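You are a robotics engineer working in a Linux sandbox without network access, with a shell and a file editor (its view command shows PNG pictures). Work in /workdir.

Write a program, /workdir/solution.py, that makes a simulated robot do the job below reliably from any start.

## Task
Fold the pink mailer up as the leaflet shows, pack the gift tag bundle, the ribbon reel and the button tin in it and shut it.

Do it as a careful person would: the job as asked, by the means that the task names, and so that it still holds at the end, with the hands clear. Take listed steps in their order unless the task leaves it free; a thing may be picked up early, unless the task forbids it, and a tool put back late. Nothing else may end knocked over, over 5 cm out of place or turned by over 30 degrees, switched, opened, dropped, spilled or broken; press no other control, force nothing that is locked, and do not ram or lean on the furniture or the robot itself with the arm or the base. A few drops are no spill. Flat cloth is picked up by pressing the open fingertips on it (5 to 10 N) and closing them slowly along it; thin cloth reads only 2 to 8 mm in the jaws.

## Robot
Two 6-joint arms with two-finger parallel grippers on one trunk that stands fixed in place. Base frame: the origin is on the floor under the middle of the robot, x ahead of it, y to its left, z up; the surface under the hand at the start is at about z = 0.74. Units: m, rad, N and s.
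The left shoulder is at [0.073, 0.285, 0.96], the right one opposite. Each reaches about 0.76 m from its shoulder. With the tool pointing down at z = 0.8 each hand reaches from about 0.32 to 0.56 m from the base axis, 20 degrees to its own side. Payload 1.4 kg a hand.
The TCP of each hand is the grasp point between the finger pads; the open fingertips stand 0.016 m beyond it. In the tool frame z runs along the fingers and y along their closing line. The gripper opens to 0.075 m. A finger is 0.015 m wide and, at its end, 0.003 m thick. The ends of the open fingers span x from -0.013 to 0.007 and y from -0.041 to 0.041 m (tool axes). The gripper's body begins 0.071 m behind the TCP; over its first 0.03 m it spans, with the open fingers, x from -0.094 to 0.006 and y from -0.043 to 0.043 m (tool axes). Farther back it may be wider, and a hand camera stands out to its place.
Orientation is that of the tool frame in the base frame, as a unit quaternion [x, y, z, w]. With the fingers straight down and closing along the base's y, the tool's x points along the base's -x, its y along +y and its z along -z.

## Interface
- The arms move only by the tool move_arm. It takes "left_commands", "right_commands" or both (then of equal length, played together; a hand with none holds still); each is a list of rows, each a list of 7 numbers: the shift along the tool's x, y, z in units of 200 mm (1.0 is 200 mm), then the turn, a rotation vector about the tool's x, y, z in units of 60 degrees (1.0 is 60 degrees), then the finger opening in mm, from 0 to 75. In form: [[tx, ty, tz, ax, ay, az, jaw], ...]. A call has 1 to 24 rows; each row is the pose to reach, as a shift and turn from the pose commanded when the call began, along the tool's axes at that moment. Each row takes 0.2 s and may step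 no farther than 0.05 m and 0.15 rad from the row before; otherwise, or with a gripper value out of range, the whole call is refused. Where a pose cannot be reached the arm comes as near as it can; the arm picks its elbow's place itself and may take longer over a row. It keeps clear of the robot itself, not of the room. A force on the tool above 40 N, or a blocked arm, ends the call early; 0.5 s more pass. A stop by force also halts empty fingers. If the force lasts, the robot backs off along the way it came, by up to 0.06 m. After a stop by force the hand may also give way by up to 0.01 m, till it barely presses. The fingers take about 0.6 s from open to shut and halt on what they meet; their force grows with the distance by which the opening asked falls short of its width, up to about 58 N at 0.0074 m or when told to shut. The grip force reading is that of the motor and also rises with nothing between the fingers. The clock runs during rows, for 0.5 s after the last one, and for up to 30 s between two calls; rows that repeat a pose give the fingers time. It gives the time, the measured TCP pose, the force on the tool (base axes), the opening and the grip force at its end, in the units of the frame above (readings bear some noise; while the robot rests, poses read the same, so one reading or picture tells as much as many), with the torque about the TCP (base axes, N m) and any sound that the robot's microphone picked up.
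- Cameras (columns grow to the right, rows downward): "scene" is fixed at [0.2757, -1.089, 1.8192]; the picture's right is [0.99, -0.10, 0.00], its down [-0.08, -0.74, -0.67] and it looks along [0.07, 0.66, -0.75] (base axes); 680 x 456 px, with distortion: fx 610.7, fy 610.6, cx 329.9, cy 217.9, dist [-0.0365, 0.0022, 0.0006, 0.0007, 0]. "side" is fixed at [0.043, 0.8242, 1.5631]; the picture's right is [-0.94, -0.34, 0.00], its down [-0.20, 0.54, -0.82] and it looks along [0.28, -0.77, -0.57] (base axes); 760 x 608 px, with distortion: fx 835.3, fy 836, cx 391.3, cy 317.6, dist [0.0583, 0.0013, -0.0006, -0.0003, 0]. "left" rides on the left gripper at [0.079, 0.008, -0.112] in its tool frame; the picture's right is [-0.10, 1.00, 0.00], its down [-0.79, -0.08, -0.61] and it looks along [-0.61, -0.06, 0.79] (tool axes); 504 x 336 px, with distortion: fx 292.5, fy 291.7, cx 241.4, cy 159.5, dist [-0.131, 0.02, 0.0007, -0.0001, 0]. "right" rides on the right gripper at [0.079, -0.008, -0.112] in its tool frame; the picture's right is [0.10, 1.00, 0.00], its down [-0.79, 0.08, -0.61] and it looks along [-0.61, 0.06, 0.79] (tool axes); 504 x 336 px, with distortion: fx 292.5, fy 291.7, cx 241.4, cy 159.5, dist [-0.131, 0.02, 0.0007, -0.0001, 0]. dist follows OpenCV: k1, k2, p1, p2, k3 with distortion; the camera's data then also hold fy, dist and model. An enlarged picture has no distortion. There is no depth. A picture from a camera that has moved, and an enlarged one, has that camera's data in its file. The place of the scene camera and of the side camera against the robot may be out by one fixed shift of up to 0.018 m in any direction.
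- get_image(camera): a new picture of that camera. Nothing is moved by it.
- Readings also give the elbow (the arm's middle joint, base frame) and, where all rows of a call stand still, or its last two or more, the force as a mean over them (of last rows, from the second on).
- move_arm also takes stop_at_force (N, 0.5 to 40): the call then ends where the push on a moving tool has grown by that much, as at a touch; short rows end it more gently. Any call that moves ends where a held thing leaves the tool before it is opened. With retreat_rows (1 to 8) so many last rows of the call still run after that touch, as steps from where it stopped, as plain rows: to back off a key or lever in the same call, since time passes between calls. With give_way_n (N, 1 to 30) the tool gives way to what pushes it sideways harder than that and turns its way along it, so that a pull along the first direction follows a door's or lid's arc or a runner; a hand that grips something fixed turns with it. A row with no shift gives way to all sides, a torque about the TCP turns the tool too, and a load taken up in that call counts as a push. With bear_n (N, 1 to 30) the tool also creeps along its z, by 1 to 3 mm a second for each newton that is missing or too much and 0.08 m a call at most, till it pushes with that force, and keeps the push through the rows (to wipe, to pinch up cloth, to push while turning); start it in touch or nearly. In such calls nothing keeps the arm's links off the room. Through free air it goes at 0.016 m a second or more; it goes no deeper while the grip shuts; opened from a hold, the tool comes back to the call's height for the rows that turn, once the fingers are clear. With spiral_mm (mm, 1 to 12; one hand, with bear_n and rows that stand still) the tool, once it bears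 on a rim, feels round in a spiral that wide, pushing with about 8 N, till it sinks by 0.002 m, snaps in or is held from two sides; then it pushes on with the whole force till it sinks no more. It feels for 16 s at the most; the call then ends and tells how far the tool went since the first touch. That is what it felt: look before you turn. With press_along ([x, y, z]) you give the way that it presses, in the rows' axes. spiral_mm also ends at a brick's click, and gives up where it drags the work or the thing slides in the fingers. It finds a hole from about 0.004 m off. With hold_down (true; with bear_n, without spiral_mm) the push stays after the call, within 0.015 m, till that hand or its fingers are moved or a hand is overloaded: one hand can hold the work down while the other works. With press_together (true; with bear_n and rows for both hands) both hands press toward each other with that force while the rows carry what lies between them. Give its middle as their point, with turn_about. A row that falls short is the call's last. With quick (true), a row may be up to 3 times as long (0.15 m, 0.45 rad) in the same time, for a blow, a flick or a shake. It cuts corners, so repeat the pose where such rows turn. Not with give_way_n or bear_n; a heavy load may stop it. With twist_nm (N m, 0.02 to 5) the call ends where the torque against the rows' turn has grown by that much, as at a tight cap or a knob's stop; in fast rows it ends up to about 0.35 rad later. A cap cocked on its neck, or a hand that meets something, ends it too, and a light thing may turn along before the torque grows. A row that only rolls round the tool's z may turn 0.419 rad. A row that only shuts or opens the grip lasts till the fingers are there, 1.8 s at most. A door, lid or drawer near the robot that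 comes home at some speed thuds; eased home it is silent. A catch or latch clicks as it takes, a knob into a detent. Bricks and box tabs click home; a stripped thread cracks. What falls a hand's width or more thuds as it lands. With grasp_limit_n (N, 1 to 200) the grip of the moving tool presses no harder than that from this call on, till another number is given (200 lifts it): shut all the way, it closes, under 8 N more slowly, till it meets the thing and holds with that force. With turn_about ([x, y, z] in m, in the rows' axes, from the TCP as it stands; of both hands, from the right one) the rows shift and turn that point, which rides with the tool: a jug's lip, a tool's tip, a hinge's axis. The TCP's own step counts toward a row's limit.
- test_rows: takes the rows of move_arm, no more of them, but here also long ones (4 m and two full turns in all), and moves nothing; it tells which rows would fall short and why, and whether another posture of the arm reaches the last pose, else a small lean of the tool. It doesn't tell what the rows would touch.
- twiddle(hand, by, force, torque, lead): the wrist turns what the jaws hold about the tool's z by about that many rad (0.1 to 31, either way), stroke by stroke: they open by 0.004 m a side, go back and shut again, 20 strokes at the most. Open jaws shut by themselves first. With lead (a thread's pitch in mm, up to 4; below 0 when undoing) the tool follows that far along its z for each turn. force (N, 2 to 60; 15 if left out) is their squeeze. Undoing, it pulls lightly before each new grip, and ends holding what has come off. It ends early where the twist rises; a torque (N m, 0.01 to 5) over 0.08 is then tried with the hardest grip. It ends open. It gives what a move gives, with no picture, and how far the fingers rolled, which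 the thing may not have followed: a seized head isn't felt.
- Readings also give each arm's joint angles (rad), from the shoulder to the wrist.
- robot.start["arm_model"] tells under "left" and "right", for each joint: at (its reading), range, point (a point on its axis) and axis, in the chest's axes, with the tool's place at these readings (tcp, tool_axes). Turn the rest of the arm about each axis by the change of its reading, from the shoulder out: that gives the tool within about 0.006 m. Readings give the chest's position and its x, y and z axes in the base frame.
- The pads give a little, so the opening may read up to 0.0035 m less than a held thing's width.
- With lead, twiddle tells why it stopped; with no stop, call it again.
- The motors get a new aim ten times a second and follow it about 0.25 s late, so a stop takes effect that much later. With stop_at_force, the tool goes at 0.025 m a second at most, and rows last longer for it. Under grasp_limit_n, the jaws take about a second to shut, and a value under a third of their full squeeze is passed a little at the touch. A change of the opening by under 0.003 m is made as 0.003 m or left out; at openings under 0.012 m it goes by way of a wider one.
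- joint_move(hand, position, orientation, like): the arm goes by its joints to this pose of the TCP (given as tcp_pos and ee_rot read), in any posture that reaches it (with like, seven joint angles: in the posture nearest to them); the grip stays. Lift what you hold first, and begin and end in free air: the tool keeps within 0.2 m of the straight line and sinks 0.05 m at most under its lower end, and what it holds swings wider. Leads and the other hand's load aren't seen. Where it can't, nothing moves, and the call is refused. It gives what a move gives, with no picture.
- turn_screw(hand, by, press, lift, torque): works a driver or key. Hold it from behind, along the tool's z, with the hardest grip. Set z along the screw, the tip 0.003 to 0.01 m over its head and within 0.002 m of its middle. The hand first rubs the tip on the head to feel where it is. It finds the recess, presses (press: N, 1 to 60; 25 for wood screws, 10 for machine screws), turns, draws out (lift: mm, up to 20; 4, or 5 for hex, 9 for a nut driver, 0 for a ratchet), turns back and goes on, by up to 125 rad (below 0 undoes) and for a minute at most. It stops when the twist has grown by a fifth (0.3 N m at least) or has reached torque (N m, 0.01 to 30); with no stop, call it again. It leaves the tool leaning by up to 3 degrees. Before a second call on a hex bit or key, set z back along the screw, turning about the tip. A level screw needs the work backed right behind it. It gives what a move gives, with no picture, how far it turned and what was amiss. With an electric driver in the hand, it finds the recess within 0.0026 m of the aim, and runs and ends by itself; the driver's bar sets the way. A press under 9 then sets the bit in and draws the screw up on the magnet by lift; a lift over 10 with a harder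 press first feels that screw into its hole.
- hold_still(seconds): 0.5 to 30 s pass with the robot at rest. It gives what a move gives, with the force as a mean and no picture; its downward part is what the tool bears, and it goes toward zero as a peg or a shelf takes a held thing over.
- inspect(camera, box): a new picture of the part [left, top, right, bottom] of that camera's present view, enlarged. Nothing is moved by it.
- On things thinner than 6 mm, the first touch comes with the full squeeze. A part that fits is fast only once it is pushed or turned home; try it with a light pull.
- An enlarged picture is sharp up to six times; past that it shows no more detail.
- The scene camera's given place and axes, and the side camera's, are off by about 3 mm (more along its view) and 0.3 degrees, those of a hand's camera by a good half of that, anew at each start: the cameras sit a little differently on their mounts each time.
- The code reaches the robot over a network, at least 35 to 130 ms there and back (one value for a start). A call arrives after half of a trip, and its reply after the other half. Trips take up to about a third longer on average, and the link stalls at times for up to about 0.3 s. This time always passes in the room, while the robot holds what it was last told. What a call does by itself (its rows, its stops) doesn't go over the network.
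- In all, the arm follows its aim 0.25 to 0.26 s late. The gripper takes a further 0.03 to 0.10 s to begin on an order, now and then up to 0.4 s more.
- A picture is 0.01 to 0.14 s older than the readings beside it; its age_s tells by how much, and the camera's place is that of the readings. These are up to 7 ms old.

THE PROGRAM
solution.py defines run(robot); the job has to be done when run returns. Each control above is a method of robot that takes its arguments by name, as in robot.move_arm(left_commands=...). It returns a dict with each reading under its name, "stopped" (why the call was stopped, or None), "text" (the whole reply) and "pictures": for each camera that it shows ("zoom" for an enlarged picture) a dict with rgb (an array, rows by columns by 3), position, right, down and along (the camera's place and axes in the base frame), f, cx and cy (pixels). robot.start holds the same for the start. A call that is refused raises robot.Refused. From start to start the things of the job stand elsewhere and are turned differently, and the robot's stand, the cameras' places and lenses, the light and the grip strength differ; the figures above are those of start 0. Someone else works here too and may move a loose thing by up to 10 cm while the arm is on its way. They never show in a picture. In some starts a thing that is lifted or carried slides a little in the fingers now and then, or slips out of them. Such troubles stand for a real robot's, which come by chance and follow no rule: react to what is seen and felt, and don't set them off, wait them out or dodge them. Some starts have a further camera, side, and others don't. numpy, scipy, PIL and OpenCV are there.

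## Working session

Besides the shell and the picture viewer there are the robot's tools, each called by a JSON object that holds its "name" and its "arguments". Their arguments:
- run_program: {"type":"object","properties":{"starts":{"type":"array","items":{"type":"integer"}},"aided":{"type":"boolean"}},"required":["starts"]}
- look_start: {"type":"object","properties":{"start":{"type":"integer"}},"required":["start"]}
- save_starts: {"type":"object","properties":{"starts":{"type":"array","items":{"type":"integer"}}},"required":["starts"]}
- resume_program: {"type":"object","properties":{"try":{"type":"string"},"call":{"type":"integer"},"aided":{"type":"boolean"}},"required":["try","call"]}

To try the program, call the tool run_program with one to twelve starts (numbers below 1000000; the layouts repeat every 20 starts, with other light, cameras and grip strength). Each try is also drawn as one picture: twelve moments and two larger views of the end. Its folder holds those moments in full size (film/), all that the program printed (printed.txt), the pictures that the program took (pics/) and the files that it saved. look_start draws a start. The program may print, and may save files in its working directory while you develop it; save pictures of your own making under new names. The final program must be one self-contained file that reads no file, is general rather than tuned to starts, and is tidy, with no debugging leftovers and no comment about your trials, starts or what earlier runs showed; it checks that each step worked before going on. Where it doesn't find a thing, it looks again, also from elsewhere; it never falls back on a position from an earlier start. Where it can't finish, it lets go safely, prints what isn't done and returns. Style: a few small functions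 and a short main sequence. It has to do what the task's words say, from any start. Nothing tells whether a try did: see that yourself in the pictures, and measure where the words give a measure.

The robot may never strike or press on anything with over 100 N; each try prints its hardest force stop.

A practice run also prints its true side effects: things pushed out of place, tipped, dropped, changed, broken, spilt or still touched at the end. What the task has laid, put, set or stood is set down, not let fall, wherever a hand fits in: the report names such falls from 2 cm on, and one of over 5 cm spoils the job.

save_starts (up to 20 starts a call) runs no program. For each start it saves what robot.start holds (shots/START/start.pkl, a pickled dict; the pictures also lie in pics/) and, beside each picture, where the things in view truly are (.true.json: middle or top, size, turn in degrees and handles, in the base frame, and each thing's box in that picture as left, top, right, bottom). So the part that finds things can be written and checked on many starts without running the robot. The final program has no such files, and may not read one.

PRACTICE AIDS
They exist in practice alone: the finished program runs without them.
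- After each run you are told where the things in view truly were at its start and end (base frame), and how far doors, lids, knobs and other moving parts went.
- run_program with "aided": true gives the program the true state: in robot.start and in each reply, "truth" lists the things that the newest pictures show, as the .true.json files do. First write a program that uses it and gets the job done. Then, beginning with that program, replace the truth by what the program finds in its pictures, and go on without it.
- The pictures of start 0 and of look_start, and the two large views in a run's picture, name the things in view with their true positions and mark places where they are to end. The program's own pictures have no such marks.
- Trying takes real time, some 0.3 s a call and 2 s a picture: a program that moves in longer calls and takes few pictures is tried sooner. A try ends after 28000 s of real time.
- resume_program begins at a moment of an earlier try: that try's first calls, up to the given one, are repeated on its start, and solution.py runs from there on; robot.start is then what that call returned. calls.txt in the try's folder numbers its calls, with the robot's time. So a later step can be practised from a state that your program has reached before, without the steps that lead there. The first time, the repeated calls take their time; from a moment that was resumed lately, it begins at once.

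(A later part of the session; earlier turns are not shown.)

```bash
cd /workdir/dev; cat job.py dbg.py g7.py mk.sh
```

```text
def turned(arm, yaw=0, ahead=0, inward=0):
    """Fingers down, the wide side turned by yaw from ahead to the other arm, then pointing ahead and to the other arm."""
    return rot(-Y, ahead) @ rot(X, -arm.sign * inward) @ rot(Z, -arm.sign * yaw) @ DOWN


def cs(deg):
    return np.cos(np.radians(deg)), np.sin(np.radians(deg))


def polar(r, deg):
    return r * np.array(cs(deg))


class Job:
    """The mailer's place and folds, and the moves on it. Places are in mm in the mailer's frame, v toward the arm's own side."""

    def at(self, arm, p, yaw=0, ahead=0, inward=0, finger=0):
        """The tool pose that has the fingertips' middle, or a point so many mm along the jaws from it, at p."""
        mirror = np.array([1, arm.sign, 1]) / 1000
        return self.B @ pose(mirror * p, turned(arm, yaw, ahead, inward)) @ pose(-mirror * Y * finger)

    def park(self, arm):
        return easy(arm, np.array([0.34, self.B[1, 3] / 2 + 0.28 * arm.sign, 0.88]), -30 * arm.sign, 10)

    def wrench(self, T, force, p):
        """The load at the fingertips of the pose T when the tool pushes with force (mailer's axes) through the point p."""
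        F = self.B[:3, :3] @ force
        return np.r_[F, np.cross(app(self.B, np.divide(p, 1000)) - T[:3, 3], F)]

    def flip(self, arm, p, yaw, way, side, width, tilt):
        """Starts a fold on the flat blank: one fingertip presses at p, the other takes the panel's edge and swings it up."""
        def place(z, t, w):
            return self.at(arm, (*p, z), yaw, *np.multiply(way, t), finger=side * w / 2)

        def press(T):
            return self.wrench(T, -17 * Z, (p[0], p[1] * arm.sign, 0))
        rig, wide = self.rig, width + 6
        rig.move({arm: [place(60, -4, wide), place(25, -4, wide)]}, jaw={arm: wide}, free=True)
        self.look([arm])
        rig.move({arm: place(12, -4, wide)})
        rig.settle([arm])
        rig.move({arm: place(2, -4, wide)}, step=0.006)
        rig.move({arm: arm.goal}, push={arm: press(arm.goal)})
        rig.play({arm: [arm.qc] * 2}, {arm: [0, 0]}, grasp_limit_n=9)
        w0 = arm.width
        path = [place(2, t, width - 4) for t in (-2, *range(0, tilt, 3), tilt)]
        rig.move({arm: path}, push={arm: [press(T) for T in path]}, wait=2, grasp_limit_n=13)
        held = arm.width
        print('   flip w %.1f -> %.1f' % (w0, held), rig.reply[arm.side + '_gripper_force'])
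        rig.play({arm: [arm.qc]}, {arm: [held + 8]})
        rig.move({arm: [arm.goal, arm.goal @ pose([0, 0, -0.03]), place(70, tilt / 2, width)]}, step=0.02, grasp_limit_n=200)

    def hold(self, arm, p, lean, force=15):
        """Pins the mailer to the table with the shut fingertips."""
        def place(z):
            return self.at(arm, (*p, z), *lean)
        self.rig.move({arm: [place(100), place(35)]}, jaw={arm: 0}, free=True)
        self.rig.move({arm: place(5)}, step=0.006)
        self.rig.move({arm: place(5)}, push={arm: -force * Z})
        where(self.rig, self.B, arm, 'hold')

    def let_go(self, arm):
        self.rig.move({arm: [pose([0, 0, z]) @ arm.goal for z in (0, 0.015, 0.09)]}, step=0.02)

    def raise_base(self, arm, holder, top=75):
        """Starts the back crease: with the back wall pinned, the base is swung up by the front wall's raised edge."""
        def place(u, z):
            return self.at(arm, (u, 25, z), 90, 10, 30)

        def behind(back, front=27):
            edge = np.array([51.3, 1.5]) + polar(102.6, 180 - back) + polar(53.4, 180 - back - front) + polar(4.5, 270 - back - front)
            return place(*(edge - polar(12, 180 - max(back + front, 73))))
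        rig = self.rig
        self.hold(holder, (90, 40), (90, 0, 30))
        rig.move({arm: [place(-114, 70), place(-114, 25)]}, jaw={arm: 0}, free=True)
        rig.move({arm: place(-112, 6)}, step=0.008)
        angles = np.linspace(0, top, 11)
        arc = [behind(a) for a in angles]
        rig.move({arm: arc}, push={arm: [self.B[:3, 0] * f for f in np.interp(angles, (0, 15, 75), (1, 2, 3))]}, step=0.01, wait=8)
        where(rig, self.B, arm, 'pushed')
        back = [pose(self.B[:3, 0] * -0.012) @ T for T in arc[:3:-1]]
        rig.move({arm: back + [self.at(arm, (-75, 70, 150), 90, 5, 35)]}, step=0.02)
        self.let_go(holder)
        self.angles.update(back=0.65 * (top - 14.5), base=0.65 * (top - 14.5))

    def grip(self, arm, panel, angles, p, heading, face, B=None):
        """The tool pose with the fingers along a panel's two faces, their tips at its flat place p and pointing by heading."""
        z = np.r_[cs(heading), 0] * [1, arm.sign, 1]
        y = -face * arm.sign * Z
        return (self.B if B is None else B) @ frames(angles)[panel] @ pose(np.array([p[0], p[1] * arm.sign, 1.5]) / 1000, np.c_[np.cross(y, z), y, z])

    def on_front(self, arm, front, base=0, B=None):
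        return self.grip(arm, 'front', {'front': front, 'base': base}, (-76, 42), -38, -1, B)

    def pinch(self, arm, T, around, out, width):
        """Brings the open fingers from the side out to the pose around, and shuts them on the way to T."""
        rig = self.rig
        rig.move({arm: [pose(out * 0.085) @ around, pose(out * 0.045) @ around]}, jaw={arm: width}, free=True)
        rig.move({arm: around}, step=0.012)
        where(rig, self.B, arm, 'around')
        rig.move({arm: T}, jaw={arm: 0}, step=0.003, wait=3, grasp_limit_n=200)
        where(rig, self.B, arm, 'shut')

    def release(self, arm, out):
        self.rig.move({arm: arm.goal}, jaw={arm: 22}, wait=1)
        self.rig.move({arm: [pose(out * d) @ arm.goal for d in (0.04, 0.08)]}, step=0.02)

    def slide(self, arm, B):
        """Slides the mailer over the table by a pinched wall."""
        self.rig.move({arm: [T @ inv(self.B) @ arm.goal for T in divide(self.B, [B], 0.02, 0.1)]})
        self.B = B

    def bend(self, arm, pose_at, start, top, brace):
        """Turns a pinched wall from start to top and back to its new rest; the base bears on the table at brace."""
        def load(a, rest):
            moment = 0.0075 * max(0, min(a - rest, 0.32 * a + 10))
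            return self.wrench(pose_at(a), -moment / 0.103 * Z, brace) + self.wrench(pose_at(a), -1.5 * Z, np.multiply(brace, [-1, 1, 1]))
        up = np.linspace(start, top, 12)[1:]
        self.rig.move({arm: [pose_at(a) for a in up]}, push={arm: [load(a, 20) for a in up]}, wait=20)
        where(self.rig, self.B, arm, 'bent');print('      turn err',np.degrees(self.B[:3,:3].T@logm(arm.tip()[:3,:3]@arm.goal[:3,:3].T)).round(1),self.rig.reply[arm.side+'_wrist_torque'])
        self.rig.move({arm: arm.goal}, push={arm: arm.load - np.r_[3 * Z, 0, 0, 0]})
        self.rig.robot.hold_still(seconds=15)
        snap(self.eyes, self.B, 'bent', 'scene')
        rest = 0.57 * top
        down = np.linspace(top, rest, 6)[1:]
        self.rig.move({arm: [pose_at(a) for a in down]}, push={arm: [load(a, rest) for a in down]})
        return rest

    def fold_front(self, arm, B):
        base, rest = self.angles['base'], self.angles['front']
        front = max(rest, 78 - base)
        T, mid = self.on_front(arm, front, base), self.on_front(arm, (front + 3 * rest) / 4, base)
        self.pinch(arm, T, pose(mid[:3, 3], T[:3, :3]), unit(Z - 0.45 * self.B[:3, 0]), 26 + (front - rest) / 2)
        self.rig.move({arm: [self.on_front(arm, front + s * (90 - front), (1 - s) * base, blend(self.B, B, s)) for s in np.linspace(0, 1, 8)[1:]]}, step=0.02)
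        self.B = B
        self.angles['base'] = 0
        self.angles['front'] = self.bend(arm, lambda a: self.on_front(arm, a), 90, 156, (51, 40 * arm.sign, 0))

    def fold_back(self, arm, holder):
        ear = 'back ear' + arm.side[0].upper()

        def pose_at(a):
            return self.grip(arm, ear, {'back': a, ear: np.interp(a, (35, 90, 130, 158), (22, 3, -12, -36))}, (80, 112), -126, 1)
        rest = self.angles['back']
        T, mid = pose_at(rest), self.grip(arm, ear, {'back': rest, ear: 5}, (80, 112), -126, 1)
        self.pinch(arm, T, pose(mid[:3, 3], T[:3, :3]), unit(-mid[:3, 2] + 0.15 * Z), 28)
        snap(self.eyes, self.B, 'shut', 'scene')
        self.release(holder, Z)
        self.rig.move({holder: self.park(holder)}, free=True)
        self.angles['back'] = self.bend(arm, pose_at, rest, 158, (-51, 90 * arm.sign, 0))
        self.release(arm, -arm.goal[:3, 2])

    def hold_front(self, arm, B):
        """Pinches the upright front wall and slides the mailer to B by it."""
        T = self.on_front(arm, self.angles['front'])
        self.pinch(arm, T, T, Z, 26)
        self.angles['front'] = 90
        self.rig.move({arm: self.on_front(arm, 90)})
        self.slide(arm, B)
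        self.rig.move({arm: arm.goal}, push={arm: -3 * Z})
        self.holder, self.held = arm, inv(self.B) @ arm.goal

    def follow(self):
        """Notes how the mailer has moved with the hand that holds it."""
        T = self.holder.tip()
        R = rot(Z, heading(T @ inv(self.held)))
        self.B = pose(np.r_[(T[:3, 3] - R @ self.held[:3, 3])[:2], TABLE], R)

    def stroke(self, arm, path, forces, **options):
        """Pushes along a path with these forces while the other hand bears the opposite load."""
        other, T = self.holder, self.holder.goal
        back = [np.r_[-F - 3 * Z, -np.cross(P[:3, 3] - T[:3, 3], F) * [0, 0, 1]] for P, F in zip(path, forces)]
        self.rig.move({arm: path, other: [T] * len(path)}, push={arm: list(forces), other: back}, **options)

    def behind_ear(self, arm, wall, angle, out=0, up=0):
        """The pose with the shut fingertips against an ear's outside, and the way they push."""
        ear, s = wall + ' ear' + arm.side[0].upper(), 1 if wall == 'back' else -1
        T = frames({**self.angles, ear: angle})[ear]
        p = app(T, np.array([s * 62, arm.sign * (123 + out), -4]) / 1000) * [1000, 1000 * arm.sign, 1000]
        ahead = np.interp(angle, (0, 90, 155), (-14, 18, 35) if wall == 'back' else (30, 12, -10))
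        return self.at(arm, p + up * Z, -62, ahead, 31), self.B[:3, :3] @ T[:3, 2]

    def fold_ear(self, arm, wall, top=162):
        rig, ear = self.rig, wall + ' ear' + arm.side[0].upper()
        rest = self.angles.get(ear, 0)
        self.follow()
        rig.move({arm: [self.behind_ear(arm, wall, rest - 18, *more)[0] for more in ((45, 45), (20, 15), (0, 0))]}, jaw={arm: 0}, step=0.02)
        where(rig, self.B, arm, 'behind')
        angles = np.arange(rest, top, 9)
        path, ways = zip(*[self.behind_ear(arm, wall, a) for a in (*angles, top)])
        self.stroke(arm, list(path), [w * np.interp(a - rest, (0, 20, 150), (0, 0.3, 0.7)) for a, w in zip((*angles, top), ways)], step=0.006)
        self.follow()
        arm.goal = self.behind_ear(arm, wall, top)[0]
        rig.settle([arm], 0.002)
        rig.robot.hold_still(seconds=3)
        where(rig, self.B, arm, 'end')
        path = [self.behind_ear(arm, wall, a)[0] for a in (135, 115, 95, 78)] + [self.behind_ear(arm, wall, 60, 25, 25)[0]]
        self.stroke(arm, path, np.zeros((5, 3)), step=0.012)
        self.angles[ear] = 92

    # The inner fingertip's v and z, the tool's lean inward and ahead, the opening, and the push inward and down.
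    ROLL = np.array([(197, 5, 45, 12, 0, 0.5, 0), (186, 12, 45, 12, 0, 0.5, -0.5), (182, 31, 45, 14, 0, 0.5, -0.5), (170, 54, 43, 16, 10, 0.7, -0.5),
                     (152, 74, 40, 18, 30, 1, -0.3), (128, 87, 38, 20, 45, 1, 0), (101, 92, 36, 23, 55, 1.2, 0.5), (74, 88, 35, 26, 58, 1, 1),
                     (68, 77, 35, 28, 48, 1, 2), (70, 63, 32, 30, 38, 0, 4), (72, 50, 25, 30, 28, 0, 6), (74, 38, 15, 30, 23, 0, 5),
                     (77, 26, 7, 30, 19, 0, 4), (81, 18, 2, 30, 14.5, 0, 3), (84.5, 14, 0, 30, 10.5, 0, 3)])

    def roll(self, arm, keys):
        path = [self.at(arm, (-10, v, z), 0, ahead, inward, -width / 2) for v, z, inward, ahead, width, _, _ in keys]
        self.stroke(arm, path, [self.B[:3, :3] @ [0, -arm.sign * k[5], -k[6]] for k in keys], step=0.007, jaw={arm: keys[:, 4]})

    def fold_side(self, arm):
        rig = self.rig
        self.follow()
        rig.move({arm: [self.at(arm, (-10, v, z), 0, 12, 45) for v, z in ((232, 60), (224, 22))]}, jaw={arm: 0}, step=0.02)
        rig.move({arm: self.at(arm, (-10, 219, 4), 0, 12, 45)}, step=0.006)
        where(rig, self.B, arm, 'beside')
        self.roll(arm, self.ROLL[:9])

    def side_snap(self, arm, label):
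        where(self.rig, self.B, arm, label, (0, -arm.sign * arm.jaw / 2, 0))
        snap(self.eyes, self.B, label, arm.side)

    def behind_wing(self, arm, back, out=0):
        T = frames({**self.angles, 'back': back})['lid']
        p = app(T, np.array([135, arm.sign * (100 + out), -5]) / 1000) * [1000, 1000 * arm.sign, 1000]
        return self.at(arm, p, 0, np.interp(back, (50, 100), (0, 8)), 58)

    def right_back(self, arm):
        """Pushes the back wall upright by the lid's wing."""
        rig, rest = self.rig, self.angles['back']
        rig.move({arm: [self.behind_wing(arm, a, out) for a, out in ((95, 70), (rest - 8, 50), (rest - 8, 0))]}, jaw={arm: 0}, step=0.02)
        where(rig, self.B, arm, 'behind')
        rig.move({arm: [self.behind_wing(arm, a) for a in np.linspace(rest, 97, 4)]}, step=0.01, wait=5)
        self.side_snap(arm, 'righted')
        rig.move({arm: [self.behind_wing(arm, a, out) for a, out in ((72, 0), (72, 60), (100, 80))]}, step=0.02)
        self.side_snap(arm, 'righted')
from scipy.optimize import least_squares
def hand(p,yaw=0,lean=0,toward=0):
    """box-frame tip pose (mm). yaw: turn about the vertical; then the tool leans so it points 'toward' (deg azimuth) by lean."""
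    d=rot(Z,toward)@X
    return pose(np.array(p,float)/1000,rot(np.cross(d,Z),lean)@rot(Z,yaw)@DOWN)
def truth_box(r):
    m=[t for t in r['truth'] if t['name']=='pink mailer']
    return pose([*m[0]['centre'][:2],0.74],rot(Z,m[0]['yaw']+90))@pose([-.0513*(1-np.cos(np.radians(m[0]['tilt']))),0,0]) if m else None
def short(n): return ''.join(w[0].upper() if w in('left','right') else w[:2] for w in n.split()[2:] if w not in('wall',))
def angles(r): return {short(t['name']):t['now'] for t in r['truth'] if 'now' in t and 'mailer' in t['name']}
T0=[]
def tell(r,label):
    s=''
    if 'truth' in r:
        m=[t for t in r['truth'] if t['name']=='pink mailer']
        if m: s='box %s tilt %s z %.0f '%(bp(truth_box(r)),m[0]['tilt'],m[0]['centre'][2]*1e3-740)
        s+=' '.join('%s=%.0f'%kv for kv in sorted(angles(r).items()) if abs(kv[1])>0.6)
    print('[%s]'%label,s)
def snap(eyes,B,label='',cam='side',box=((-.11,.2),(-.2,.2),(0,.12))):
    if cam in SIDES: c=eyes.hand(eyes.rig.arms[SIDES.index(cam)])
    else: c=eyes.zoom(cam,app(B,[[a,b,z] for a in box[0] for b in box[1] for z in box[2]]))
    tell(eyes.last,label);return c
def where(rig,B,a,label='',at=(0,0,0)):
    print('  ',label,a.side[0],'tip',(app(inv(B)@a.tip(),np.array(at)/1000)*1000).round(1),'err',(B[:3,:3].T@(a.tip()-a.goal)[:3,3]*1000).round(1),'F',(B[:3,:3].T@a.force).round(1),'w%.1f'%a.width)
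import os,copy
class Count:
    def __init__(s,robot,n=0): s.r=robot;s.n=n;s.start=robot.start;s.Refused=robot.Refused
    def __getattr__(s,k):
        f=getattr(s.r,k)
        def g(**kw):
            s.n+=1;return f(**kw)
        return g
import io
class _P(pickle.Pickler):
    def persistent_id(s,o):
        if isinstance(o,Count): return 'robot'
        if isinstance(o,type) and o.__name__ in('Arm','Rig','Eyes','Job'): return o.__name__
    def reducer_override(s,o):
        if type(o).__name__ in('Arm','Rig','Eyes','Job'): return object.__new__,(type(o),),o.__dict__
        return NotImplemented
def save(rig,name,**kw):
    with open('/workdir/ck/%s.pkl'%name,'wb') as f: _P(f).dump((rig,rig.robot.n,kw))
    print('CHECKPOINT',name,'call',rig.robot.n)
def load(robot,name):
    c=Count(robot)
    class U(pickle.Unpickler):
        def persistent_load(s,k): return c if k=='robot' else globals()[k]
    rig,c.n,kw=U(open('/workdir/ck/%s.pkl'%name,'rb')).load()
    return rig,kw

def tilt(yaw,lu,lv):
    """turned by yaw about the vertical, then pointing lv deg toward +v and lu deg toward +u"""
    return rot(-Y,lu)@rot(X,lv)@rot(Z,yaw)@DOWN
def put(p,R,at=(0,0,0)):
    return pose(np.array(p,float)/1000,R)@pose(-np.array(at,float)/1000)
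def draw(cam,B,ang,scale=1):
    im=cv2.resize(cam['rgb'][...,::-1],None,fx=scale,fy=scale).copy();m=match_edges(cam,B,ang,0.002)
    if m:
        for u,d,f in zip((project(cam,m[1])+.5)*scale-.5,m[3],m[4]): cv2.circle(im,(int(u[0]*8),int(u[1]*8)),9,(0,255,0) if f and abs(d)<.0012 else (255,0,0),-1,cv2.LINE_AA,3)
    return im
def true_blank(s):
    import json,glob
    for f in glob.glob('/workdir/shots/%d/pics/*.true.json'%s):
        d=json.load(open(f));B=truth_box({'truth':d if isinstance(d,list) else d.get('things',d)})
        if B is not None: return B
def bp(B): return '(%.1f %.1f %.1f)'%(B[0,3]*1e3,B[1,3]*1e3,np.degrees(logm(B)[2]))
def flipR(out,s,lean,tl):
    out=np.array([*out,0.]);y=s*out;z=-Z;R0=np.c_[np.cross(y,z),y,z]
    return rot(np.cross(out,Z),tl)@rot(out,lean)@R0
def force_at(F,at):
    return lambda T:np.r_[F,np.cross(T[:3,:3]@np.array(at,float)/1000,F)]
def locate(eyes,B,ang,loose,arms,slack=(.02,.1),reaches=(0.03,0.02,0.012,0.008,0.005,0.003,0.002),label=''):
    cams=[eyes.hand(a) for a in arms]
    B,ang,sh,info,share=fit_mailer(cams,B,ang,loose,slack,reaches)
    print('   fit',bp(B),{k:round(ang[k],1) for k in loose},np.sum([(0,1),*share.values()],0));tell(eyes.last,label)
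    return B,ang
def resync(rig,robot,n):
    rig.robot.n=n
    for a in rig.arms:
        a.update(robot.start);a.cmd,a.qc,a.goal=a.read.copy(),a.q.copy(),a.tip();a.jaw=a.width
def tbox(eyes,B,Bt0):
    """the true box, in the gauge in which Bt0 is B"""
    T=truth_box(eyes.last);return pose((B-Bt0)[:3,3])@T if T is not None else B
KEY={'fr':'front','ba':'back','li':'lid','tufl':'flap'}
for t in'LR': KEY.update({t+'frea':'front ear'+t,t+'baea':'back ear'+t,t+'ou':'outer'+t,t+'to':'top'+t,t+'in':'inner'+t,t+'liwi':'wing'+t})
def true_angles(r): return {**{KEY.get(k,k):v for k,v in angles(r).items()},**{'base':t['tilt'] for t in r['truth'] if t['name']=='pink mailer'}}
def tipfix(arm,shift,B): return (B[:3,:3].T@(shift@arm.tip()-arm.tip())[:3,3]*1000).round(1)
def aided_look(self,arms,*a,**k):
    cams=[];Bt=None
    for arm in arms:
        cams.append(self.eyes.hand(arm,(0.003,0.01)));r=self.eyes.last;self.angles.update(true_angles(r));Bt=truth_box(r) if truth_box(r) is not None else Bt
    prior=self.B
    B0=self.gauge@Bt
    B,_,sh,info,share=fit_mailer(cams,B0,self.angles,{},(.005,.02),(0.012,0.008,0.005,0.003,0.002))
    tell(r,'look');print('     fit-true',bp(inv(B0)@B),'moved',bp(inv(prior)@B),'tipfix',[tipfix(a,s,B).tolist() for a,s in zip(arms,sh)],np.sum([(0,1),*share.values()],0))
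    self.B=B
    with open('look%03d.pkl'%self.rig.robot.n,'wb') as f: pickle.dump(dict(cams=[{k:v for k,v in c.items() if k!='red'} for c in cams],prior=prior,B=B,B0=B0,angles=dict(self.angles)),f)
def keep(job,name): save(job.rig,name,job=job)
def take(robot,name): return load(robot,name)[1]['job']
def variant():
    f='/workdir/ck/count';n=int(open(f).read());open(f,'w').write(str(n+1));return n
def job_from(robot,name):
    rig,kw=load(robot,name);job=Job();job.rig,job.eyes,job.B,job.angles=rig,kw['eyes'],kw['B'],{}
    job.gauge=pose((kw['B']-kw['Bt'][-1])[:3,3]);return job
Job.look=aided_look
def run(robot):
    job=take(robot,'a4');rig=job.rig;L,R=rig.arms
    rig.move({L:job.at(L,(20,230,110),60,0,35)},free=True)
    job.hold_front(R,pose([.42,0,TABLE]))
    for a,o in((L,R),(R,L)):
        rig.move({a:job.at(a,(-40,190,90),20,10,30)},free=True)
        rig.move({a:job.at(a,(-60,180,80),-62,20,31)},free=True)
        job.look([a])
        job.held=inv(job.B)@o.tip()
        job.fold_ear(a,'front')
        job.fold_ear(a,'back')
        rig.move({a:job.at(a,(-30,190,80),-40,15,31)},free=True)
        if a is L:
            rig.move({L:job.at(L,(-50,150,120),60,0,35)},free=True)
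            job.release(R,Z)
            rig.move({R:job.at(R,(-50,170,110),20,10,30)},free=True)
            job.look([L,R])
            job.hold_front(L,pose([.42,0,TABLE]))
    job.look([R])
    keep(job,'a6')
    job.right_back(R)
    job.fold_side(R);arm=R
    keep(job,'a6c')
    for i in range(9,15):
        job.roll(R,job.ROLL[i:i+1]);job.side_snap(arm,str(i))
    rig.move({arm:arm.goal},push={arm:-3*Z},jaw={arm:0},wait=4,grasp_limit_n=20);job.side_snap(arm,'hard')
    rig.move({arm:arm.goal},jaw={arm:28},wait=2);job.side_snap(arm,'open')
#!/bin/bash
cd /workdir/dev; cat core.py box.py vis.py cal.py job.py dbg.py "$@" > /workdir/solution.py
```

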